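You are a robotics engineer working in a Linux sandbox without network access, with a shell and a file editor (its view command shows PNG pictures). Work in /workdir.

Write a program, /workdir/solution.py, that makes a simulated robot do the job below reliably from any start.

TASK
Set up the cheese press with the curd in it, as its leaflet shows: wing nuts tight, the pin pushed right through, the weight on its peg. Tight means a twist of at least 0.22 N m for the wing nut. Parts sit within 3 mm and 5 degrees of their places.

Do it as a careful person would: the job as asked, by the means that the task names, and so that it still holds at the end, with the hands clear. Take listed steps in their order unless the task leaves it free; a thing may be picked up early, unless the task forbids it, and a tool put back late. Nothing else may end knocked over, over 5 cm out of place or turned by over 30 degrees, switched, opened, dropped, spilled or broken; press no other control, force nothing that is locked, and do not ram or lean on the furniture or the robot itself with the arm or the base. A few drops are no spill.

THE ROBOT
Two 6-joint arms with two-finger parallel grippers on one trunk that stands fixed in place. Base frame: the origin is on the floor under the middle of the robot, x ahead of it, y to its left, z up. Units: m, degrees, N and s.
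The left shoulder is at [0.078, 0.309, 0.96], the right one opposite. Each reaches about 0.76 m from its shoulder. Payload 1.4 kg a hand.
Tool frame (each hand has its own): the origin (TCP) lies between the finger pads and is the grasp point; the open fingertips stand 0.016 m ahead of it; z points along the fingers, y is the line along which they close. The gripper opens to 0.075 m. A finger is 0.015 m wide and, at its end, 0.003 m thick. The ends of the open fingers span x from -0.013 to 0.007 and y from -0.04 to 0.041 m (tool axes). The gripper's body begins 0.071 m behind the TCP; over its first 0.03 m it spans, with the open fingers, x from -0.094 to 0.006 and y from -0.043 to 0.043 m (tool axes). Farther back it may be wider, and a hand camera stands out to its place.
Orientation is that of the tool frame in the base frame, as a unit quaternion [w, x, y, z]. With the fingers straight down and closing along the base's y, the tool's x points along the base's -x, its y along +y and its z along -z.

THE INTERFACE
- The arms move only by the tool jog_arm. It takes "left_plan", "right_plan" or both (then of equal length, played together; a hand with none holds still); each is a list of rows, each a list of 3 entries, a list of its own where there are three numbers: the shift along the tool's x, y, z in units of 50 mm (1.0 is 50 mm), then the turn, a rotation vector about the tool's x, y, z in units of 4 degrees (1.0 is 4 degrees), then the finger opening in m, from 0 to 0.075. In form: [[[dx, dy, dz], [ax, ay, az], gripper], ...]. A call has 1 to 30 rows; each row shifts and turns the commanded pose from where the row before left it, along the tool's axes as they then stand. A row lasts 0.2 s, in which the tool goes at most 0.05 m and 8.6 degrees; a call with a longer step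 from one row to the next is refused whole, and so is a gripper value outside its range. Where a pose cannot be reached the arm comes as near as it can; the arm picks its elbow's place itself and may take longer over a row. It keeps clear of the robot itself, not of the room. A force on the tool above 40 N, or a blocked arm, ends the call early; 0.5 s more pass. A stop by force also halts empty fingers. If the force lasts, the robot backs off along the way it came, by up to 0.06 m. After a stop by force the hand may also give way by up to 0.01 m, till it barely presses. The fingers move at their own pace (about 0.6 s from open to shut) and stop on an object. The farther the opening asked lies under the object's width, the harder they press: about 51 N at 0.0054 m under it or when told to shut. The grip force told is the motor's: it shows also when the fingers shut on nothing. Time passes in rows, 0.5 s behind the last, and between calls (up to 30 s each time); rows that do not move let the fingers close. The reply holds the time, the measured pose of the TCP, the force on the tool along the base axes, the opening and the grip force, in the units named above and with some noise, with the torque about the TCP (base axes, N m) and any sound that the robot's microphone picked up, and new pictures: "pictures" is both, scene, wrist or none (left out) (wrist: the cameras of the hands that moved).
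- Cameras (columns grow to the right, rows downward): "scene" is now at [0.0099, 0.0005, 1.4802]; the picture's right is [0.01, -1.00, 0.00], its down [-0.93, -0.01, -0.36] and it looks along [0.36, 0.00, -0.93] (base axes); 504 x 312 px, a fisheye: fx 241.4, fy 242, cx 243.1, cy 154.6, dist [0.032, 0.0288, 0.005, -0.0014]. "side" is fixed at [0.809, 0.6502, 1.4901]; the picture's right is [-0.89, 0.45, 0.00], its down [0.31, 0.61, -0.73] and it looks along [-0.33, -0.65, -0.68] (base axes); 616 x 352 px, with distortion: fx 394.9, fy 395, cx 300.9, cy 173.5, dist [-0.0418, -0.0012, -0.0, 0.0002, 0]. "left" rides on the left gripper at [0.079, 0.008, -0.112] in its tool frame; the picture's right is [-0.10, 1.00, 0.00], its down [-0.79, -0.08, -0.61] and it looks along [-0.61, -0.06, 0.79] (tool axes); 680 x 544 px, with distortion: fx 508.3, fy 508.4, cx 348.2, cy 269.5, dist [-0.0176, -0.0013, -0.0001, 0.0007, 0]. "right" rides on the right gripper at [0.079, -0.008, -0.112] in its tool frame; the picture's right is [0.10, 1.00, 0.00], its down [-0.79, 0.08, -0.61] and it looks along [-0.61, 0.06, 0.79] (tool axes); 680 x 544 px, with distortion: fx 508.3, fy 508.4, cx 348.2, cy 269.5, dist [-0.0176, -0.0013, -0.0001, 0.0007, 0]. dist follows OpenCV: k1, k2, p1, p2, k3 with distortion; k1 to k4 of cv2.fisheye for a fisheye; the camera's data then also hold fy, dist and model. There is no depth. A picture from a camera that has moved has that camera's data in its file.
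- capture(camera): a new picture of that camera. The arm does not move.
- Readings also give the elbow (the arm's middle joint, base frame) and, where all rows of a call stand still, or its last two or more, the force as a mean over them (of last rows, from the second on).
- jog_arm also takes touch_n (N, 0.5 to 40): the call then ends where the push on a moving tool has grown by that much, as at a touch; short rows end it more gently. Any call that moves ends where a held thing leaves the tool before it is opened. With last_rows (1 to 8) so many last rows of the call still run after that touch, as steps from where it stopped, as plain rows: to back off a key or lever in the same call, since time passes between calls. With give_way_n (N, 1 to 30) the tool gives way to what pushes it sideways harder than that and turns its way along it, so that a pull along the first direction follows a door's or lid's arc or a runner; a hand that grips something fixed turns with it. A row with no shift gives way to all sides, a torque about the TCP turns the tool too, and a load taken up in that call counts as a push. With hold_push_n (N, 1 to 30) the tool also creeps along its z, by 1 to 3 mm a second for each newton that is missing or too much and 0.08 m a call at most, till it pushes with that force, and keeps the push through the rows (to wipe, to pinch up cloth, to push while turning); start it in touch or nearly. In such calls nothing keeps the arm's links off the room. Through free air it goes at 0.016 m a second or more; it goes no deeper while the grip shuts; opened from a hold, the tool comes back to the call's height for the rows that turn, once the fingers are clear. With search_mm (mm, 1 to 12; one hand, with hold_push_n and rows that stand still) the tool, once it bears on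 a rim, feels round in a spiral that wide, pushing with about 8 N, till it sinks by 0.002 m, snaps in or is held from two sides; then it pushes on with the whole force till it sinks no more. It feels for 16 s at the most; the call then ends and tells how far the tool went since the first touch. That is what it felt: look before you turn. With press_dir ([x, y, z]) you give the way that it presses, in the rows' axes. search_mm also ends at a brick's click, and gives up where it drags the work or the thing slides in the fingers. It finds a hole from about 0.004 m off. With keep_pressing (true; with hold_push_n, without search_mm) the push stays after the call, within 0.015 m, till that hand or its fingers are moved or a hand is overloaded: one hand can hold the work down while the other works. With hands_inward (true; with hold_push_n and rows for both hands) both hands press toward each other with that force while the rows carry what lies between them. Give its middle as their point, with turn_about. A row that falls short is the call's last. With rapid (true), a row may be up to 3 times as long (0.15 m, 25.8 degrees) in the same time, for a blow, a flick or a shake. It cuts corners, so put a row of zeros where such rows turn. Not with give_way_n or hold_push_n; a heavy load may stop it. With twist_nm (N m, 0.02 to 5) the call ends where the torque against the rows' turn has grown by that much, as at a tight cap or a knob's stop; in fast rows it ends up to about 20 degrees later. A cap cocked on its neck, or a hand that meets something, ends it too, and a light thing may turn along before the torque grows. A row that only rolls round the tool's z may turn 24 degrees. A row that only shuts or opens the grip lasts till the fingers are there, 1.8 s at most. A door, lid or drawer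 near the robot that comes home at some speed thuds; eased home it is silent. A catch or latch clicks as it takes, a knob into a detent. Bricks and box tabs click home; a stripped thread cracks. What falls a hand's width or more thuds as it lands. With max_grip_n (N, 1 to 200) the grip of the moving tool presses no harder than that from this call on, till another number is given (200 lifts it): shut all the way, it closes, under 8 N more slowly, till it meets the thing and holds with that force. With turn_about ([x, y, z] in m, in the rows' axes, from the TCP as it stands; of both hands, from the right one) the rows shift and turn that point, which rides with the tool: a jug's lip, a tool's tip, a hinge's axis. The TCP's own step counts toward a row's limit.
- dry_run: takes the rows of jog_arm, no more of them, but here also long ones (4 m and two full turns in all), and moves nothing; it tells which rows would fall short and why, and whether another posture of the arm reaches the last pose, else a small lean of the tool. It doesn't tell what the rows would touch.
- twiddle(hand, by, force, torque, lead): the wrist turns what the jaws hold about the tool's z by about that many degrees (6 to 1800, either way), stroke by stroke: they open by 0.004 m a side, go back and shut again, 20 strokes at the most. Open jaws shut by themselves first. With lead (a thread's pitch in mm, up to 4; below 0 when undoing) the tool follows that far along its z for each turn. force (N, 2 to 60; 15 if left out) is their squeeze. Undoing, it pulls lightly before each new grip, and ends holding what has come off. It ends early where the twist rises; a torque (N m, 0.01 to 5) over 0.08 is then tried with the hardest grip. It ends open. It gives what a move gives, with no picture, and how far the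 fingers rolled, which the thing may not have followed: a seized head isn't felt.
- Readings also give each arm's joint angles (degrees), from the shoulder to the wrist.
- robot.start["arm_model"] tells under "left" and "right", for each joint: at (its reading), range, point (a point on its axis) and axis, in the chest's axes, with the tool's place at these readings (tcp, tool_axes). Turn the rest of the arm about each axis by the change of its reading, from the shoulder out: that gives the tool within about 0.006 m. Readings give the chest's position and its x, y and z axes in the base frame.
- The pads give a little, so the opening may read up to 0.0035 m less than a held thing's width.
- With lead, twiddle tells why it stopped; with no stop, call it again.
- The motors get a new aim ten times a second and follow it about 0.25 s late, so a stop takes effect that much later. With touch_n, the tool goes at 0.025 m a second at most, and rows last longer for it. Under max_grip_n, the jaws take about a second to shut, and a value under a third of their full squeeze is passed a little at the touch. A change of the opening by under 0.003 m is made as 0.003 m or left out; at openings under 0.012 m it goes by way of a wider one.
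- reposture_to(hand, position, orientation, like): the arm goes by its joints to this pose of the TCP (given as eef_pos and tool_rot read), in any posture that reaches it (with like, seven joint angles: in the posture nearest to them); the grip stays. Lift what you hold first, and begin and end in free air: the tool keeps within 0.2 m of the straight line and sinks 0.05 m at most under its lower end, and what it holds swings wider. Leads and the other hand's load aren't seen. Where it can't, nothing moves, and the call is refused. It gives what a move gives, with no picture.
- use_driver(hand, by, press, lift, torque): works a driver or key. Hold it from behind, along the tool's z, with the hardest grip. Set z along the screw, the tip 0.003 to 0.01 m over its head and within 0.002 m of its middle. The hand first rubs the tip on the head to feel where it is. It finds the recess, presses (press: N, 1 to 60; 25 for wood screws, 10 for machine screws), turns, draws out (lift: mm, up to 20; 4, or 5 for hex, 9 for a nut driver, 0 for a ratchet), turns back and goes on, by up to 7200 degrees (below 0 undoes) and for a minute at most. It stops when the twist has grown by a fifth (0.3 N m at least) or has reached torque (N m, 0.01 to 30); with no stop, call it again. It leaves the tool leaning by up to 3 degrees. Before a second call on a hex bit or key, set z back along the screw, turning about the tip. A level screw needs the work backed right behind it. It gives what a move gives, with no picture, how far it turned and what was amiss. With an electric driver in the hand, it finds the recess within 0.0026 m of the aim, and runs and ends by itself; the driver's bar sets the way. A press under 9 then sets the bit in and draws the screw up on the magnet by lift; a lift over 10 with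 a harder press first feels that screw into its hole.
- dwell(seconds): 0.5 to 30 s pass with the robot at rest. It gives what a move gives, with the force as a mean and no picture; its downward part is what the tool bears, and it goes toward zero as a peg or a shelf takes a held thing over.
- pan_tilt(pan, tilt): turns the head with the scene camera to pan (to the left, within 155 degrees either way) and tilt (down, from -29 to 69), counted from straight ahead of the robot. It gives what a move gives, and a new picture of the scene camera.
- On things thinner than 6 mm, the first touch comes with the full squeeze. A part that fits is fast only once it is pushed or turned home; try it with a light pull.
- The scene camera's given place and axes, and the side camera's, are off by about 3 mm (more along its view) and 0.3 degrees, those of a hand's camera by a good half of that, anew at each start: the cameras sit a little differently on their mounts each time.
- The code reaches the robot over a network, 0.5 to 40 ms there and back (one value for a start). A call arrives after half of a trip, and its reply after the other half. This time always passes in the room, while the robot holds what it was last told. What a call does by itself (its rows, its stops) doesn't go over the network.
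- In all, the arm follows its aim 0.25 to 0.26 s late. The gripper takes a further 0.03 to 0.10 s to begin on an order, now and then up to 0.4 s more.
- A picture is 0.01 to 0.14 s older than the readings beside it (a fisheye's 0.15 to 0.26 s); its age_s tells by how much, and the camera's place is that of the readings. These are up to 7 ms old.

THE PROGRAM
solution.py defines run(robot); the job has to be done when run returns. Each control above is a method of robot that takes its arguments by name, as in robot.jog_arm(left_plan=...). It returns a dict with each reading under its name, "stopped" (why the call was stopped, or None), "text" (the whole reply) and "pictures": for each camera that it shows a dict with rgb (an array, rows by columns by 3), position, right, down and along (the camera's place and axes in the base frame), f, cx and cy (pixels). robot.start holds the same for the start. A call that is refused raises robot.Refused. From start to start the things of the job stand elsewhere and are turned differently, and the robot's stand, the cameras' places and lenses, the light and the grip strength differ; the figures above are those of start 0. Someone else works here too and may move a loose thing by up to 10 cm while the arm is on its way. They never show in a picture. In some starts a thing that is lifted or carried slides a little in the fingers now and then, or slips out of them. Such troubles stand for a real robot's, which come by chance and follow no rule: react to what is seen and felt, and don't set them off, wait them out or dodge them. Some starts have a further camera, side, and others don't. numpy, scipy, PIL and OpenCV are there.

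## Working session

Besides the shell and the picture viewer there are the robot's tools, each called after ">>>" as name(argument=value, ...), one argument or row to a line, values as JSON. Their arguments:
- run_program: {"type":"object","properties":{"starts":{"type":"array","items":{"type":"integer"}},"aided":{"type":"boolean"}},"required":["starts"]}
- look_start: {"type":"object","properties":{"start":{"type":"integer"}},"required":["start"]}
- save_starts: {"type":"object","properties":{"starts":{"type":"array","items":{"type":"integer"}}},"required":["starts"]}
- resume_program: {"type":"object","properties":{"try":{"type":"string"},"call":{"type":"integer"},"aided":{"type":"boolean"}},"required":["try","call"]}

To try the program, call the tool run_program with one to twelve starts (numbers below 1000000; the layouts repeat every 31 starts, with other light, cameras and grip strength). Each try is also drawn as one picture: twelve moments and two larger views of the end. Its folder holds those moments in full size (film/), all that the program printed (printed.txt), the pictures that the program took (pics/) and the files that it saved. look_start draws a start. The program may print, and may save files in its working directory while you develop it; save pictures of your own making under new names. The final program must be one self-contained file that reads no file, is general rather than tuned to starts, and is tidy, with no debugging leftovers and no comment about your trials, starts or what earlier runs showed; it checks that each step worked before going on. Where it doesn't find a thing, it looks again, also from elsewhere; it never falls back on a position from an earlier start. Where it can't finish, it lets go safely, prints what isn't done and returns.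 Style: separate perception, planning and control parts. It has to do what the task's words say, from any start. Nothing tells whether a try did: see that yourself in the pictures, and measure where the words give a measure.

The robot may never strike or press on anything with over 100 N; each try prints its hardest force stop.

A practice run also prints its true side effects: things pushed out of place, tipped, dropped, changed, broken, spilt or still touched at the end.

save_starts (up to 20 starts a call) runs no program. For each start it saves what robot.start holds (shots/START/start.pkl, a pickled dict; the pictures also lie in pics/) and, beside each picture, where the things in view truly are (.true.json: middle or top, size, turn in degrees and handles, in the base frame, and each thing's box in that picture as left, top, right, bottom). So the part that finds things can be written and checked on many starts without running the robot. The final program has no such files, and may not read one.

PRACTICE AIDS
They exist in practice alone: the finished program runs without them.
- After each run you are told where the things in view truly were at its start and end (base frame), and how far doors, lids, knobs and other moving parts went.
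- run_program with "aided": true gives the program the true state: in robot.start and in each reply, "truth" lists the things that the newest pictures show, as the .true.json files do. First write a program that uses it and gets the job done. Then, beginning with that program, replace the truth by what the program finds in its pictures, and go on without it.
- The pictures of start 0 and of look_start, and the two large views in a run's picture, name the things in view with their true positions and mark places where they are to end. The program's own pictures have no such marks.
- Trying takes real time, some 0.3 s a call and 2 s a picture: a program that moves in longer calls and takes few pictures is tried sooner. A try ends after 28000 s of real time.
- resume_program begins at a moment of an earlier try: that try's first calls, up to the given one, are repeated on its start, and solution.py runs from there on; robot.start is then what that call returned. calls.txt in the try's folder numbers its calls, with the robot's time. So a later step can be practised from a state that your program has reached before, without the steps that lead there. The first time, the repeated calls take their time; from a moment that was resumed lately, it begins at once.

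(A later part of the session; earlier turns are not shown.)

```bash
cd /workdir && ls && wc -l src/*.py dev/*.py && cat build.sh && cat src/00_head.py
```

```text
build.sh
dev
pics
runs
shots
solution.py
src
start0
tmp
   241 src/00_head.py
    91 src/10_parts.py
    85 src/15_chain.py
   132 src/20_frames.py
   242 src/22_view.py
   240 src/24_search.py
    90 src/26_scene.py
   132 src/50_space.py
   133 src/70_rig.py
    24 dev/fake.py
  1386 dev/lib.py
    18 dev/plot.py
    33 dev/viz.py
    32 dev/x_ctl.py
    35 dev/x_survey.py
   150 dev/xlib.py
  3064 total
#!/bin/bash
# usage: build.sh [extra files...]  -> solution.py (src + extras); lib.py is src only
cd /workdir; cat src/*.py > dev/lib.py; cat src/*.py "$@" > solution.py
"""Sets up the cheese press as its leaflet shows.

The file has five parts: geometry (shapes of the parts and of the robot), perception (where things
are), planning (how to take and place them), control (moving the arms) and the job itself.
Poses are 4x4 matrices; lengths are metres unless a table of sizes says millimetres.
"""
import itertools

import cv2
import numpy as np
from scipy.spatial import ConvexHull
from scipy.spatial.transform import Rotation

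MM = 0.001
DEG = np.pi / 180
X, Y, Z = np.eye(3)
HANDS = ("left", "right")


class Trouble(Exception):
    """A step did not work out."""


# ======================================================================================
# Geometry
# ======================================================================================

def norm(v):
    return np.sqrt(np.sum(np.square(v), axis=-1))


def unit(v):
    return np.asarray(v) / np.maximum(norm(v), 1e-12)[..., None]


def rotation(vector):
    vector = np.asarray(vector, float)
    return Rotation.from_rotvec(vector.reshape(-1, 3)).as_matrix().reshape(vector.shape + (3,))


def rotation_vector(matrix):
    return Rotation.from_matrix(matrix[..., :3, :3]).as_rotvec()


def pose_of(matrix=np.eye(3), place=(0, 0, 0)):
    matrix, place = np.asarray(matrix, float), np.asarray(place, float)
    out = np.zeros(np.broadcast_shapes(matrix.shape[:-2], place.shape[:-1]) + (4, 4))
    out[..., :3, :3], out[..., :3, 3], out[..., 3, 3] = matrix, place, 1
    return out


def shift(vector):
    return pose_of(place=vector)


def turn(vector, about=(0, 0, 0)):
    matrix, about = rotation(vector), np.asarray(about, float)
    return pose_of(matrix, about - (matrix @ about[..., None])[..., 0])


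def inverse(pose):
    back = np.swapaxes(pose[..., :3, :3], -1, -2)
    return pose_of(back, -(back @ pose[..., :3, 3:])[..., 0])


def spin(pose, vectors):
    return vectors @ np.swapaxes(pose[..., :3, :3], -1, -2)


def carry(pose, points):
    points = np.asarray(points, float)
    return spin(pose, points) + (pose[..., None, :3, 3] if points.ndim > 1 else pose[..., :3, 3])


def angle_between(a, b):
    return np.arccos(np.clip(np.sum(unit(a) * unit(b), axis=-1), -1, 1))


def align(a, b):
    """The least rotation vector that turns direction a into direction b."""
    return unit(np.cross(a, b)) * angle_between(a, b)[..., None]


def spaced(low, high, step):
    """Middles of the equal pieces, about step long, from low to high."""
    count = max(1, int(round(abs(high - low) / step)))
    return low + (high - low) * (np.arange(count) + 0.5) / count


def thinned(points, step):
    return points[np.unique(np.round(points / step), axis=0, return_index=True)[1]]


def grid(*axes):
    return np.array(list(itertools.product(*axes)), float)


class Hull:
    """A convex solid, given by its corners and the radius of its edges in millimetres."""

    def __init__(self, corners, stuff=None, soft=0.3):
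        self.corners, self.stuff, self.soft = np.array(corners, float) * MM, stuff, soft * MM
        self.hull = ConvexHull(self.corners)
        self.planes = np.unique(self.hull.equations.round(7), axis=0)

    def distance(self, points):
        beyond = points @ self.planes[:, :3].T + self.planes[:, 3]
        return beyond.max(axis=-1)

    def crossed(self, start, ray, grow):
        """Whether the stretches from start to start + ray pass through the solid."""
        room = grow - (start @ self.planes[:, :3].T + self.planes[:, 3])
        rate = ray @ self.planes[:, :3].T + 1e-12
        reach = room / rate
        return np.where(rate < 0, reach, 0).max(axis=1) < np.where(rate > 0, reach, 1).min(axis=1).clip(max=1)

    def edges(self, step):
        """Rows of point, tangent and the normals of the two faces that meet there."""
        hull, rows = self.hull, []
        for i, corners in enumerate(hull.simplices):
            for k, j in enumerate(hull.neighbors[i]):
                first, second = hull.equations[i, :3], hull.equations[j, :3]
                if i < j and first @ second < 0.999:
                    a, b = self.corners[np.delete(corners, k)]
                    rows += [[a + (b - a) * t, unit(b - a), first, second] for t in spaced(0, 1, step / norm(b - a))]
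        return rows

    def stations(self, step):
        return []

    def skin(self, step):
        """Rows of point and normal, spread over the faces."""
        rows = []
        for plane in self.planes:
            normal = plane[:3]
            face = self.corners[np.abs(self.corners @ normal + plane[3]) < 1e-6]
            u = unit(np.cross(normal, Z if abs(normal[2]) < 0.9 else X))
            v = np.cross(normal, u)
            flat = grid(*(spaced((face @ w).min(), (face @ w).max(), step) for w in (u, v)))
            points = flat @ [u, v] - plane[3] * normal
            rows += [[p, normal] for p in points[self.distance(points) < 1e-6]]
        return rows


class Tube:
    """A round solid with an optional bore, in millimetres, from low to high along its axis."""

    def __init__(self, diameter, low, high, stuff=None, bore=0, at=(0, 0, 0), axis=Z, soft=0.3):
        self.radius, self.bore, self.low, self.high = diameter / 2 * MM, bore / 2 * MM, low * MM, high * MM
        self.at, self.axis, self.stuff, self.soft = np.array(at, float) * MM, axis, stuff, soft * MM
        rim = self.spokes(self.radius, self.radius / 2) * self.radius
        self.corners = np.vstack([self.at + rim + axis * h for h in (self.low, self.high)])

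    def spokes(self, radius, step):
        angles = spaced(0, 2 * np.pi, min(step / radius, 30 * DEG))[:, None]
        return np.cos(angles) * np.roll(self.axis, 1) + np.sin(angles) * np.roll(self.axis, 2)

    def distance(self, points):
        points = points - self.at
        height = points @ self.axis
        out = np.sqrt(np.maximum(np.sum(points * points, axis=-1) - height * height, 0))
        across = np.maximum(out - self.radius, self.bore - out) if self.bore else out - self.radius
        along = np.maximum(self.low - height, height - self.high)
        return np.where((across > 0) & (along > 0), np.hypot(across, along), np.maximum(across, along))

    def crossed(self, start, ray, grow):
        start = start - self.at
        height, climb = start @ self.axis, ray @ self.axis + 1e-12
        ends = np.array([self.low - grow - height, self.high + grow - height]) / climb
        first, last = ends.min(axis=0).clip(min=0), ends.max(axis=0).clip(max=1)
        start, ray = start - height[:, None] * self.axis, ray - climb[:, None] * self.axis
        nearest = np.clip(-np.sum(start * ray, axis=1) / (np.sum(ray * ray, axis=1) + 1e-12), first, last)
        out = [norm(start + ray * t[:, None]) for t in (first, nearest, last)]
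        hollow = np.maximum(out[0], out[2]) < self.bore - grow if self.bore else False
        return (first < last) & (out[1] < self.radius + grow) & ~np.asarray(hollow)

    def circles(self, radius, facing, step):
        return [[self.at + spoke * radius + self.axis * height, np.cross(self.axis, spoke), self.axis * side,
                 spoke * facing]
                for height, side in ((self.low, -1), (self.high, 1)) for spoke in self.spokes(radius, step)]

    def edges(self, step):
        return self.circles(self.radius, 1, step) + (self.circles(self.bore, -1, step) if self.bore else [])

    def stations(self, step):
        """Rows of a point on the axis, the axis and the signed radius, for the two outlines."""
        return [np.r_[self.at + self.axis * h, self.axis, self.radius * side]
                for h in spaced(self.low + self.soft, self.high - self.soft, step) for side in (1, -1)]

    def skin(self, step):
        rows = [[self.at + spoke * radius + self.axis * h, spoke * facing]
                for radius, facing in ((self.radius, 1), (self.bore, -1)) if radius > step * (facing < 0)
                for h in spaced(self.low, self.high, step) for spoke in self.spokes(radius, step)]
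        return rows + [[self.at + spoke * radius + self.axis * height, self.axis * side]
                       for height, side in ((self.low, -1), (self.high, 1))
                       for radius in spaced(self.bore, self.radius, step) for spoke in self.spokes(radius, step)]


def box(x, y, z, stuff=None, soft=0.3):
    return Hull(grid(x, y, z), stuff, soft)


def both(half):
    return -half, half


class Shape:
    """Solids and the holes through them, with the edges and surface points that pictures show."""

    def __init__(self, solids, holes=(), step=4):
        self.solids, self.step, step = solids, step * MM, step * MM
        self.corners = np.vstack([s.corners for s in solids])
        self.bounds = np.array([self.corners.min(axis=0), self.corners.max(axis=0)])
        self.middle = self.bounds.mean(axis=0)
        self.reach = norm(self.corners - self.middle).max()
        edges = [(row, s.soft) for s in solids for row in s.edges(step)]
        edges += [(row[:3] + row[2:3], 0) for hole in holes for row in hole.circles(hole.radius, -1, step / 2)]
        rows, softs = np.array([row for row, _ in edges]), np.array([soft for _, soft in edges])
        bare = self.distance(rows[:, 0] + 0.3 * MM * (rows[:, 2] + rows[:, 3])) > -0.1 * MM
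        self.edges, self.softs = rows[bare], softs[bare]
        self.stations = np.array([row for s in solids for row in s.stations(step)]).reshape(-1, 7)
        skin = [(row, s.stuff) for s in solids for row in s.skin(1.5 * step)]
        rows, stuffs = np.array([row for row, _ in skin]), np.array([stuff for _, stuff in skin])
        bare = self.distance(rows[:, 0] + MM * rows[:, 1]) > 0.5 * MM
        for hole in holes:
            bare &= hole.distance(rows[:, 0]) > MM
        self.skin, self.stuff = rows[bare], solids[0].stuff or solids[-1].stuff
        self.tinted = self.skin[stuffs[bare] == self.stuff]
        self.points = np.vstack([self.edges[:, 0], self.skin[:, 0]])
        self.sparse = thinned(self.points, 12 * MM)

    def distance(self, points):
        return np.min([s.distance(points) for s in self.solids], axis=0)

    def crossed(self, start, ray, grow):
        t = np.clip(np.sum((self.middle - start) * ray, axis=1) / np.sum(ray * ray, axis=1), 0, 1)
        near = norm(start + ray * t[:, None] - self.middle) < self.reach + grow
        if near.any():
            near[near] = np.any([s.crossed(start[near], ray[near], grow) for s in self.solids], axis=0)
        return near
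```

```bash
cd /workdir && cat src/10_parts.py src/15_chain.py src/20_frames.py
```

```text
# ---- The parts. Sizes in millimetres; z is up as a part sits in the press. ----

TABLE_TOP = 0.74
DECK = 27
PRESS_AXIS = -36
ROD_SPAN = 88
RODS = (PRESS_AXIS - ROD_SPAN, PRESS_AXIS + ROD_SPAN)
ROD_TOP = 155
PIVOT = (-35, 50.4)
LEVER_HOLE = (-103, 11)
LEVER_PEG = 105


def wing(side):
    outline = ((7, 3.5), (18.3, 12), (18.3, 16.5), (14.5, 17.8), (7, 10.5))
    return Hull([(side * x, y, z) for x, z in outline for y in both(1.7)], "brass")


SHAPES = {
    "board": Shape([box(both(160), both(130), (0, 10), "green", soft=2)], step=10),
    "holder": Shape([box(both(15), both(15), (0, 16), "pale")], [Tube(15, 0, 16)], step=3),
    "base": Shape([box(both(150), both(65), (0, DECK), "pale", soft=3)]
                  + [Tube(8, DECK, ROD_TOP, at=(x, 0, 0), soft=1) for x in RODS]
                  + [Tube(7.6, DECK - 3, DECK + 7, "red", at=(PRESS_AXIS + x, y, 0), soft=3)
                     for x, y in grid(both(38.8), both(38.8))], step=5),
    "dish": Shape([Tube(100, 0, 18, "grey", bore=95), Tube(95, 0, 3, "grey"), Tube(73, 3, 8, "grey", bore=69)],
                  step=6),
    "mould": Shape([Tube(67, 0, 52, "grey", bore=59.8), Tube(60, 0, 4, "grey")], step=5),
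    "curd": Shape([Tube(54, 0, 40, "grey", soft=3)]),
    "follower": Shape([Tube(58, 0, 12, "red", soft=0.8), Tube(28, 12, 26, "red", soft=0.8)]),
    "pillar": Shape([Tube(26, 0, 92, "red", bore=9.2)], step=3),
    "bridge": Shape([box(both(104), both(19), (0, 16), "pale")]
                    + [box((PIVOT[0] - 11, PIVOT[0] + 11), (7.6 * s, 15.5 * s), (16, 61), "pale") for s in (1, -1)],
                    [Tube(d, 0, 16, at=(x, 0, 0)) for x, d in ((-ROD_SPAN, 9), (0, 14.8), (ROD_SPAN, 9))]
                    + [Tube(6.4, *ends, at=(PIVOT[0], 0, PIVOT[1]), axis=Y) for ends in ((-15.5, -7.6), (7.6, 15.5))]),
    "nut": Shape([Tube(17, 0, 11, "brass", bore=8.2), wing(1), wing(-1)], step=2),
    "plunger": Shape([Tube(13.8, 0, 48), Tube(22, 48, 58, "grey", soft=3)], step=2.5),
    "lever": Shape([box(both(115), both(7), (0, 22), "red"), Tube(7, 22, 38, at=(LEVER_PEG, 0, 0))],
                   [Tube(6.4, -7, 7, at=(LEVER_HOLE[0], 0, LEVER_HOLE[1]), axis=Y)]),
    "pin": Shape([Hull([(9.3 * np.cos(a), 9.3 * np.sin(a), z) for a in np.arange(6) * 60 * DEG for z in (0, 18)],
                       "brass"), Tube(6, -37, 0, "brass")], step=2.5),
    "weight": Shape([Tube(44, 0, 28, "dark", bore=9)], step=3),
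}

LEAFLET = Hull([(x, y, z) for x, z in ((-3, 0), (80, 280), (220, 0)) for y in both(230)])

COUNTS = {"base": 1, "dish": 1, "mould": 1, "curd": 1, "lever": 1, "bridge": 1, "follower": 1, "pillar": 2,
          "weight": 1, "pin": 1, "nut": 2, "holder": 1, "plunger": 1}
FLAT = ("board", "base", "holder")
ROUND = ("dish", "mould", "curd", "follower", "pillar", "plunger", "weight")

# The other ways than upright in which a part can lie: its own direction that then points down.
RESTS = {"mould": [X, Z], "curd": [X], "follower": [Z, X + Z], "pillar": [X], "bridge": [Y, -Y], "dish": [Z],
         "nut": [Y, Y - Z, Z], "plunger": [X - 0.08 * Z, Z], "lever": [Y, -Y], "pin": [Y, Z], "weight": [X]}


def resting(kind, down):
    """The part's pose with that direction down, its middle over the origin and its foot at height nought."""
    shape = SHAPES[kind]
    pose = turn(align(down, -Z) if down[2] < 1 or down[0] else X * np.pi) @ shift(-shape.middle)
    return shift(-Z * carry(pose, shape.corners)[:, 2].min()) @ pose


# ---- The hand, in its tool frame. ----

WIDE_OPEN = 0.075
FINGERTIP = 0.016


def finger(side):
    """A finger whose pad lies in the plane y = 0."""
    cuts = ((16, -3, 0, 2.5), (-14, -31, 0.5, 6.5), (-58, -80, 2.5, 24.6))
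    rings = [grid((back, 7.5), (side * inner, side * outer), [z]) for z, back, inner, outer in cuts]
    return Shape([Hull(np.vstack(pair)) for pair in zip(rings, rings[1:])], step=5)


FINGERS = {side: finger(side) for side in (1, -1)}
PALM = Shape([box((-95, 7), both(43), (-86, -58)), Tube(58, -185, -86, at=(-44, 0, 0)),
              box((-15, 70), both(12), (-116, -104)), box((61, 97), both(26), (-128, -91))], step=8)


def hand_bodies(tool, gap):
    return [(PALM, tool)] + [(FINGERS[side], tool @ shift(Y * side * gap / 2)) for side in FINGERS]


def tool_axes(yaw, pitch, lean=0):
    """Fingers down, then leaned to the left, swung ahead by pitch and turned about the vertical."""
    yaw, pitch, lean = (np.asarray(angle, float)[..., None] for angle in (yaw, pitch, lean))
    return rotation(yaw * Z) @ rotation(-pitch * Y) @ rotation(lean * X) @ np.diag([-1.0, 1, -1])


class Chain:
    """Kinematics of one arm: a swivel, three parallel joints, a sideways joint and a roll.

    stand tells how the whole arm is displaced from where the robot reckons it to be.
    """

    JOINTS = [0, 1, 3, 4, 5, 6]

    def __init__(self, start, hand, stand=lambda: np.eye(4)):
        self.stand = stand
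        model, chest = start["arm_model"][hand], np.array(start["chest position"])
        self.rest = np.array(model["at"])[self.JOINTS] * DEG
        self.limits = np.array(model["range"])[self.JOINTS] * DEG
        self.points = np.array(model["point"])[self.JOINTS] + chest
        self.axes = unit(np.array(model["axis"])[self.JOINTS])
        self.rest_pose = pose_of(Rotation.from_matrix(np.array(model["tool_axes"]).T).as_matrix(), model["tcp"] + chest)
        self.foot = self.points[0]
        wrist = self.points[4] + self.axes[4] * ((self.points[5] - self.points[4]) @ self.axes[4])
        self.wrist_in_tool = carry(inverse(self.rest_pose), wrist)
        self.outward = np.cross(self.axes[1], Z)
        self.bends = np.array([self.flat(p, self.outward) for p in (*self.points[1:4], wrist)])

    def flat(self, point, outward):
        """A point of the arm's plane as a complex number: outward + i * up."""
        return np.sum((point - self.foot) * outward, axis=-1) + 1j * point[..., 2]

    def links(self, joints):
        """How each link has moved from its rest pose."""
        moves = turn(self.axes * (joints - self.rest)[..., None], self.points)
        moves[..., 0, :, :] = self.stand() @ moves[..., 0, :, :]
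        for i in range(1, 6):
            moves[..., i, :, :] = moves[..., i - 1, :, :] @ moves[..., i, :, :]
        return moves

    def tool(self, joints):
        return self.links(joints)[..., 5, :, :] @ self.rest_pose

    def screws(self, joints):
        """Columns of the tool's twist (shift at the origin, turn) for each joint."""
        links = self.links(joints)
        axes, points = (links[:, :3, :3] @ self.axes[..., None])[..., 0], carry(links, self.points[:, None])[:, 0]
        return np.hstack([np.cross(points, axes), axes]).T

    def solve(self, poses):
        """Joint angles for tool poses, elbow up; NaN where out of reach. Limits are not applied."""
        def signed(a, b, axis):
            return np.arctan2(np.sum(np.cross(a, b) * axis, axis=-1), np.sum(a * b, axis=-1))

        poses = inverse(self.stand()) @ poses
        wrist = carry(poses, self.wrist_in_tool)
        outward = unit((wrist - self.foot) * [1, 1, 0])
        swivel = signed(self.outward, outward, self.axes[0])
        left = rotation(-swivel[..., None] * self.axes[0]) @ poses[..., :3, :3] @ self.rest_pose[:3, :3].T
        roll_axis, pitch_axis, side_axis = left @ self.axes[5], self.axes[3], self.axes[4]
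        side = angle_between(roll_axis, pitch_axis) - angle_between(self.axes[5], pitch_axis)
        side = side * np.sign(np.cross(pitch_axis, self.axes[5]) @ side_axis)
        sideways = rotation(side[..., None] * side_axis)
        pitch = signed(np.cross(pitch_axis, sideways @ self.axes[5]), np.cross(pitch_axis, roll_axis), pitch_axis)
        rolled = np.swapaxes(rotation(pitch[..., None] * pitch_axis) @ sideways, -1, -2) @ left
        roll = signed(side_axis, rolled @ side_axis, self.axes[5])
        upper, fore, last = np.diff(self.bends)
        span = self.flat(wrist, outward) - last * np.exp(-1j * pitch) - self.bends[0]
        cosine = (abs(upper) ** 2 + abs(span) ** 2 - abs(fore) ** 2) / (2 * abs(upper) * abs(span))
        elbow = abs(upper) * np.exp(1j * (np.angle(span) + np.arccos(np.clip(cosine, -1, 1))))
        first, second = np.angle(upper / elbow), np.angle(fore / (span - elbow))
        joints = self.rest + np.stack([swivel, first, second - first, pitch - second, side, roll], axis=-1)
        joints = (joints + np.pi) % (2 * np.pi) - np.pi
        return np.where((np.abs(cosine) < 1)[..., None], joints, np.nan)

    def balls(self, joints):
        """Centres and radii of balls that cover the forearm and the wrist."""
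        elbow, pitch = self.points[2:4]
        wrist = carry(self.rest_pose, self.wrist_in_tool)
        cover = [(2, elbow + (pitch - elbow) * t, 0.045) for t in np.linspace(0, 1, 6)]
        cover += [(3, wrist + self.axes[4] * 0.06, 0.045), (3, (wrist + pitch) / 2 + self.axes[4] * 0.04, 0.04)]
        links = self.links(joints)
        centres = [carry(links[..., link, :, :], centre) for link, centre, _ in cover]
        return np.stack(centres, axis=-2), np.array([radius for _, _, radius in cover])

    def spare(self, joints):
        """The least angle left to a joint's end; the elbow stays bent."""
        room = np.minimum(joints - self.limits[:, 0], self.limits[:, 1] - joints).min(axis=-1)
        return np.nan_to_num(np.minimum(room, joints[..., 2] - 24 * DEG), nan=-np.pi)


# ======================================================================================
# Perception
# ======================================================================================

def spread_of(shift_mm, turn_deg):
    return np.r_[np.broadcast_to(shift_mm, 3) * MM, np.broadcast_to(turn_deg, 3) * DEG]


class Error:
    """Small unknown corrections, and how large they are expected to be."""

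    def __init__(self, spread):
        self.spread, self.value = np.array(spread, float), np.zeros(len(spread))


class Frame:
    """A pose in a parent's axes, known up to an error about a pivot.

    The parent is None (the room), another Frame, a Posture, or the name of the hand that holds it.
    """

    def __init__(self, guess, spread, parent=None, pivot=(0, 0, 0)):
        self.assume(guess, spread, parent, pivot)

    def assume(self, guess, spread, parent=None, pivot=(0, 0, 0)):
        self.guess, self.error, self.parent, self.pivot = guess, Error(spread), parent, np.array(pivot, float)

    def local(self):
        value = self.error.value
        return shift(value[:3]) @ turn(value[3:], carry(self.guess, self.pivot)) @ self.guess

    def carrier(self, postures):
        return postures[self.parent] if self.parent in HANDS else self.parent

    def pose(self, postures=None):
        parent = self.carrier(postures)
        return parent.pose(postures) @ self.local() if parent else self.local()

    def levers(self, postures):
        """For each error on the way to the room, the twist that it gives this frame."""
        parent = self.carrier(postures)
        axes = parent.pose(postures)[:3, :3] if parent else np.eye(3)
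        pivot = carry(self.pose(postures), self.pivot)
        own = np.block([[axes, np.cross(pivot, axes.T).T], [np.zeros((3, 3)), axes]])
        return [(self.error, own)] + (parent.levers(postures) if parent else [])


class Thing(Frame):
    def __init__(self, kind, guess, spread, parent=None):
        self.kind, self.shape = kind, SHAPES[kind]
        super().__init__(guess, spread, parent, self.shape.middle)

    def assume(self, guess, spread, parent=None, pivot=None):
        super().assume(guess, spread, parent, self.shape.middle if pivot is None else pivot)

    def middle(self, postures=None):
        return carry(self.pose(postures), self.shape.middle)


class Limb:
    """How an arm's true joint angles, its stand and its camera's mount differ from what is read.

    The readings are about right for the fingertips at a usual working place, so a joint's offset
    turns the hand there without shifting it.
    """

    PLAY = np.array([0.15, 0.05, 0, 0.03, 0.1, 0.1]) * DEG
    SAG = np.array([0, 0.13, 0, 0.16, 0.16, 0]) * DEG
    SLACK = np.array([0, 0, 0, 0.12, 0.2, 0]) * DEG

    def __init__(self, start, hand):
        self.hand, self.side = hand, 1 if hand == "left" else -1
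        self.reckoned, self.chain = Chain(start, hand), Chain(start, hand, self.stand)
        usual = np.array([0.4, 0.3 * self.side, 0.9])
        screws = self.reckoned.screws(self.reckoned.solve(pose_of(tool_axes(0, 0), usual)))
        self.drift = screws[:3] + np.cross(screws[3:].T, usual).T
        self.offsets = Error(np.array([0.6, 0.8, 1.5, 3, 2, 2]) * DEG)
        lean = turn(np.array([0.16 * self.side, -0.63, 0]) * DEG, self.reckoned.foot)
        self.footing = Frame(lean, spread_of(3, [0.4, 0.4, 0.01]), pivot=usual)
        mount = inverse(read_tool(start, hand)) @ read_camera(start["pictures"][hand])
        self.camera = Frame(mount, spread_of(1.7, 0.17), hand)

    def errors(self):
        return [self.offsets, self.footing.error, self.camera.error]

    def stand(self):
        return shift(-self.drift @ self.offsets.value) @ self.footing.local()

    def bend(self, joints, heading):
        """True minus read angles: fixed offsets, gear play behind the last motion, and sag."""
        centre = carry(self.chain.tool(joints), [-0.04, 0, -0.14])
        load = self.chain.screws(joints).T @ np.r_[-12 * Z, np.cross(centre, -12 * Z)]
        return self.offsets.value - self.PLAY * heading + self.SAG * load + self.SLACK * np.tanh(load / 0.08)


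class Posture:
    """An arm as it stood at one reading."""

    def __init__(self, limb, joints, heading, gap):
        self.limb, self.read, self.gap = limb, joints, gap
        self.strain = limb.bend(joints, heading) - limb.offsets.value
        self.error = Error(np.array([0.1, 0.06, 0.06, 0.17, 0.17, 0.17]) * DEG)
        self.known = None, None

    def joints(self):
        return self.read + self.strain + self.limb.offsets.value + self.error.value

    def pose(self, postures=None):
        state = np.r_[self.joints(), self.limb.footing.error.value]
        if not np.array_equal(state, self.known[0]):
            self.known = state, self.limb.chain.tool(self.joints())
        return self.known[1]

    def levers(self, postures):
        screws = self.limb.chain.screws(self.joints())
        unshifted = screws - np.vstack([self.limb.drift, np.zeros((3, 6))])
        return [(self.error, screws), (self.limb.offsets, unshifted)] + self.limb.footing.levers(postures)

    def bodies(self):
        return hand_bodies(self.pose(), self.gap)


def read_tool(reading, hand):
    w, x, y, z = reading[hand + "_tool_rot"]
    return pose_of(Rotation.from_quat([x, y, z, w]).as_matrix(), reading[hand + "_eef_pos"])


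def read_camera(picture):
    axes = np.array([picture["right"], picture["down"], picture["along"]]).T
    return pose_of(Rotation.from_matrix(axes).as_matrix(), picture["position"])
```

```bash
cd /workdir && cat src/22_view.py
```

```text
class Lens:
    def __init__(self, picture):
        self.size = np.array(picture["rgb"].shape[1::-1])
        self.focal = np.array([picture["f"], picture.get("fy", picture["f"])])
        self.centre = np.array([picture["cx"], picture["cy"]])
        self.dist, self.fisheye = np.array(picture.get("dist", np.zeros(5))), picture.get("model") == "fisheye"

    def project(self, points):
        """Pixels of points given in the camera's axes."""
        depth = np.maximum(points[..., 2], MM)
        x, y, k = points[..., 0] / depth, points[..., 1] / depth, self.dist.tolist()
        square = x * x + y * y
        if self.fisheye:
            radius = np.sqrt(square) + 1e-9
            angle = np.arctan(radius)
            square = angle * angle
            scale = angle / radius * (1 + square * (k[0] + square * (k[1] + square * (k[2] + square * k[3]))))
            u, v = x * scale, y * scale
        else:
            square = np.minimum(square, 2)
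            scale = 1 + square * (k[0] + square * (k[1] + square * k[4])) + 2 * k[2] * y + 2 * k[3] * x
            u, v = x * scale + k[3] * square, y * scale + k[2] * square
        return np.stack([u, v], axis=-1) * self.focal + self.centre

    def shows(self, pixels, border=3):
        return np.all((pixels > border) & (pixels < self.size - 1 - border), axis=-1)

    def index(self, points):
        """The pixel of each point, counted row by row; what lies outside falls on the border."""
        pixels = np.clip(self.project(points) + 0.5, 0, self.size - 1).astype(np.int32)
        return pixels[..., 1] * self.size[0] + pixels[..., 0]

    def covered(self, bodies, grow):
        """Mask of what these bodies, posed in the camera's axes, cover."""
        mask = np.zeros(self.size[::-1], np.uint8)
        for corners in (carry(pose, solid.corners) for shape, pose in bodies for solid in shape.solids):
            if corners[:, 2].min() > 0.02:
                cv2.fillConvexPoly(mask, cv2.convexHull(self.project(corners).round().astype(np.int32)), 1)
        return cv2.dilate(mask, np.ones((2 * grow + 1,) * 2, np.uint8))


def sample(image, pixels, method=cv2.INTER_LINEAR):
    rows = np.asarray(pixels, np.float32).reshape(-1, pixels.shape[-2], 2)
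    return cv2.remap(image, rows, None, method).reshape(pixels.shape[:-1] + image.shape[2:])


class Outline:
    """The edges of a posed shape that face an eye.

    corners lie on the sharp solid, points on its rounded edges; out is nought except on the rim.
    """

    def __init__(self, shape, pose, eye):
        eye = carry(inverse(pose), eye)
        corners, tangents, first, second = shape.edges.transpose(1, 0, 2)
        facing = [np.sum(normal * (eye - corners), axis=1) > 0 for normal in (first, second)]
        rim, keep, mean = (facing[0] ^ facing[1])[:, None], facing[0] | facing[1], first + second
        out = unit(np.cross(tangents, eye - corners))
        out *= np.sign(np.sum(out * mean, axis=1))[:, None]
        core = mean / (1 + np.sum(first * second, axis=1))[:, None]
        points = corners + shape.softs[:, None] * (np.where(rim, out, unit(mean)) - core)
        trust = np.where(rim[:, 0], 1, 1 / (1 + (shape.softs / MM) ** 2))

        centres, axes, radii = shape.stations[:, :3], shape.stations[:, 3:6], shape.stations[:, 6:]
        sideways = np.cross(axes, eye - centres)
        sine = np.minimum(np.abs(radii) / np.maximum(norm(sideways)[:, None], 1e-6), 1)
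        sideways, seen = unit(sideways), sine[:, 0] < 1
        spokes = np.sign(radii) * sideways * np.sqrt(1 - sine ** 2) + np.cross(sideways, axes) * sine
        flanks = (centres + spokes * np.abs(radii))[seen]

        self.corners, self.points = (carry(pose, np.vstack([p[keep], flanks])) for p in (corners, points))
        self.tangents = spin(pose, np.vstack([tangents[keep], axes[seen]]))
        self.out = spin(pose, np.vstack([(out * rim)[keep], spokes[seen]]))
        self.trust = np.r_[trust[keep], np.ones(len(flanks))]


def in_sight(points, eye, bodies, grow):
    clear, rays = np.ones(len(points), bool), eye - points - 0.045 * unit(eye - points)
    for shape, pose in bodies:
        back = inverse(pose)
        clear &= ~shape.crossed(carry(back, points), spin(back, rays), grow)
    return clear


# Brightness, redness and yellowness of each stuff against the table's wood: mean and spread.
TINTS = {"wood": ((0, 0, 0), (0.16, 0.011, 0.06)),
         "pale": ((0, -0.04, -0.03), (0.23, 0.015, 0.07)),
         "green": ((-0.17, -0.243, -0.25), (0.2, 0.022, 0.065)),
         "red": ((-0.25, 0.112, 0.01), (0.27, 0.038, 0.12)),
         "brass": ((-0.2, -0.12, 0.22), (0.31, 0.047, 0.17)),
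         "grey": ((0.22, -0.109, -0.3), (0.24, 0.018, 0.07)),
         "dark": ((-0.62, -0.096, -0.26), (0.13, 0.017, 0.055))}
STUFFS = list(TINTS)
UNKNOWN = len(STUFFS)


def tints(rgb):
    return np.log(rgb.astype(np.float32) + 60) @ np.float32([[0.3, 1, 0], [0.6, -1.25, 1], [0.1, 0.25, -1]])


def wood_tint(views):
    """The table's tint in one camera: it is the reddest of the large surfaces."""
    points, found = grid(spaced(0.33, 0.62, 0.01), spaced(-0.5, 0.5, 0.01), [TABLE_TOP]), []
    for view in views:
        pixels = view.project(points)
        found.append(tints(sample(cv2.blur(view.rgb, (3, 3)), pixels)[view.lens.shows(pixels)
                                                                      & view.unhidden(points, [])]))
    found = np.vstack(found)
    low, high = np.percentile(found[:, 1], [72, 95])
    tint = np.median(found[(found[:, 1] >= low) & (found[:, 1] <= high)], axis=0)
    for _ in range(3):
        tint = np.median(found[np.all(np.abs(found - tint) < [0.5, 0.018, 0.15], axis=1)], axis=0)
    return tint


class View:
    """A picture, the camera that took it and the arms as they stood."""

    FAINT = 0.018

    def __init__(self, picture, camera, postures):
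        self.lens, self.camera, self.postures = Lens(picture), camera, dict(postures)
        self.rgb = np.asarray(picture["rgb"])
        tone = cv2.GaussianBlur(np.log(self.rgb.astype(np.float32) + 25), (0, 0), 0.6)
        tone = tone @ np.float32([[0.4, 1.0, 0.35], [0.45, -1.0, 0.35], [0.15, 0, -0.7]])
        dx, dy = (cv2.Scharr(tone, cv2.CV_32F, *order) / 32 for order in ((1, 0), (0, 1)))
        xx, xy, yy = np.sum(dx * dx, axis=2), np.sum(dx * dy, axis=2), np.sum(dy * dy, axis=2)
        self.slopes = np.dstack([xx + yy, xx - yy, 2 * xy]).astype(np.float16)

    def labels(self, wood):
        """Each pixel's stuff; unknown on the hands and on the picture's border."""
        tint = (tints(cv2.GaussianBlur(self.rgb, (0, 0), 0.8)) - wood).astype(np.float32)
        best, labels = np.full(tint.shape[:2], np.inf), np.zeros(tint.shape[:2], np.uint8)
        for label, (mean, spread) in enumerate(np.float32(list(TINTS.values()))):
            cost = (6 + np.square(tint - mean) @ spread ** -2) * np.prod(spread) ** 0.22
            labels[cost < best], best = label, np.minimum(cost, best)
        labels[self.covered([body for posture in self.postures.values() for body in posture.bodies()], 5)] = UNKNOWN
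        labels[[0, -1]] = labels[:, [0, -1]] = UNKNOWN
        return labels

    def covered(self, bodies, grow):
        back = inverse(self.pose())
        return self.lens.covered([(shape, back @ pose) for shape, pose in bodies], grow) > 0

    def pose(self):
        return self.camera.pose(self.postures)

    def project(self, points):
        return self.lens.project(carry(inverse(self.pose()), points))

    def unhidden(self, points, things, held_by=None):
        """Which points neither a thing nor a hand covers."""
        eye = self.pose()[:3, 3]
        clear = in_sight(points, eye, [(t.shape, t.pose(self.postures)) for t in things], -0.4 * MM)
        for hand, posture in self.postures.items():
            clear &= in_sight(points, eye, posture.bodies(), (0.3 if hand == held_by else 2) * MM)
        return clear

    def edges_of(self, thing, things):
        """The thing's visible edge points with their pixels, normals in the picture and weights."""
        line = Outline(thing.shape, thing.pose(self.postures), self.pose()[:3, 3])
        pixels = self.project(line.points)
        keep = self.lens.shows(pixels)
        keep[keep] = self.unhidden(line.corners[keep], {thing, *things}, thing.parent)
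        along = self.project(line.points[keep] + line.tangents[keep] * thing.shape.step) - pixels[keep]
        weights = line.trust[keep] * np.minimum(1, norm(along) / 6)
        return line.points[keep], pixels[keep], unit(along[:, ::-1] * [1, -1]), weights

    def edges_near(self, pixels, normals, reach):
        """Offsets and clearness of the four best edges across each normal."""
        steps = np.arange(-reach - 1, reach + 2)
        lines = pixels[:, None] + steps[:, None] * normals[:, None]
        low, high = np.maximum(lines.min(axis=(0, 1)) - 3, 0).astype(int), (lines.max(axis=(0, 1)) + 4).astype(int)
        slopes = sample(self.slopes[low[1]:high[1], low[0]:high[0]].astype(np.float32), lines - low, cv2.INTER_CUBIC)
        doubled = np.c_[normals[:, 0] ** 2 - normals[:, 1] ** 2, 2 * normals[:, 0] * normals[:, 1]]
        across = np.sum(slopes[..., 1:] * doubled[:, None], axis=2)
        power = np.sqrt(np.maximum(slopes[..., 0] + across, 0) / 2)
        before, here, after = power[:, :-2], power[:, 1:-1], power[:, 2:]
        aligned = np.clip(2.5 * across / (np.abs(slopes[..., 0]) + 1e-9) - 1.2, 0, 1)[:, 1:-1]
        clear = here ** 2 / (here ** 2 + self.FAINT ** 2) * aligned * ((here > before) & (here >= after))
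        offsets = steps[1:-1] + np.clip((after - before) / (2 * (2 * here - before - after) + 1e-9), -0.5, 0.5)
        best = np.argsort(-clear, axis=1)[:, :4]
        return np.take_along_axis(offsets, best, 1), np.take_along_axis(clear, best, 1)


class Match:
    """The edges of one thing in one view, with the picture's edges near them."""

    def __init__(self, view, thing, things, reach):
        self.view, self.thing = view, thing
        self.points, pixels, normals, self.weights = view.edges_of(thing, things)
        if self.weights.sum() < 6:
            return
        self.offsets, self.clear = view.edges_near(pixels, normals, reach)
        moved = view.project(self.points + 0.1 * MM * np.eye(3)[:, None]) - pixels
        slope = np.sum(moved * normals, axis=2).T / (0.1 * MM)
        self.rows = np.hstack([slope, np.cross(self.points, slope)])

    def pull(self, moved, width):
        """Where each edge point is drawn to, and how surely."""
        near = self.clear * np.exp(-0.5 * ((self.offsets - moved[:, None]) / width) ** 2)
        total = near.sum(axis=1)
        return np.sum(near * self.offsets, axis=1) / (total + 1e-9), total / (total + 0.15)

    def support(self):
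        return np.average(np.max(self.clear * np.exp(-0.5 * (self.offsets / 1.3) ** 2), axis=1), weights=self.weights)


def matches_of(views, seen, things, reach):
    matches = [Match(view, thing, things, reach) for view in views for thing in seen]
    return [match for match in matches if match.weights.sum() >= 6]


def adjust(views, seen, free, things=(), reaches=(8, 4, 3)):
    """Changes the free errors till the edges of the seen things lie on those in the views."""
    ends = np.cumsum([len(error.value) for error in free])
    slots = {error: slice(end - len(error.value), end) for error, end in zip(free, ends)}
    stiffness = np.concatenate([error.spread for error in free]) ** -2
    for reach in reaches:
        matches, rows = matches_of(views, seen, things, reach), []
        for match in matches:
            twist = np.zeros((6, ends[-1]))
            for sign, frame in ((1, match.thing), (-1, match.view.camera)):
                for error, lever in frame.levers(match.view.postures):
                    if error in slots:
                        twist[:, slots[error]] += sign * lever
            rows.append(twist)
        value, step = np.concatenate([error.value for error in free]), np.zeros(ends[-1])
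        for width in np.geomspace(reach / 2, max(0.8, reach / 5), 6):
            normal, drive = np.diag(stiffness), -stiffness * value
            for match, twist in zip(matches, rows):
                target, sure = match.pull(match.rows @ (twist @ step), width)
                weights = match.weights * sure * min(1, 80 / match.weights.sum()) / max(1, width / 2) ** 2
                weighted = match.rows.T * weights
                normal += twist.T @ (weighted @ match.rows) @ twist
                drive += twist.T @ (weighted @ target)
            step = np.linalg.solve(normal, drive)
        for error in free:
            error.value = error.value + step[slots[error]]
    return np.linalg.inv(normal)
```

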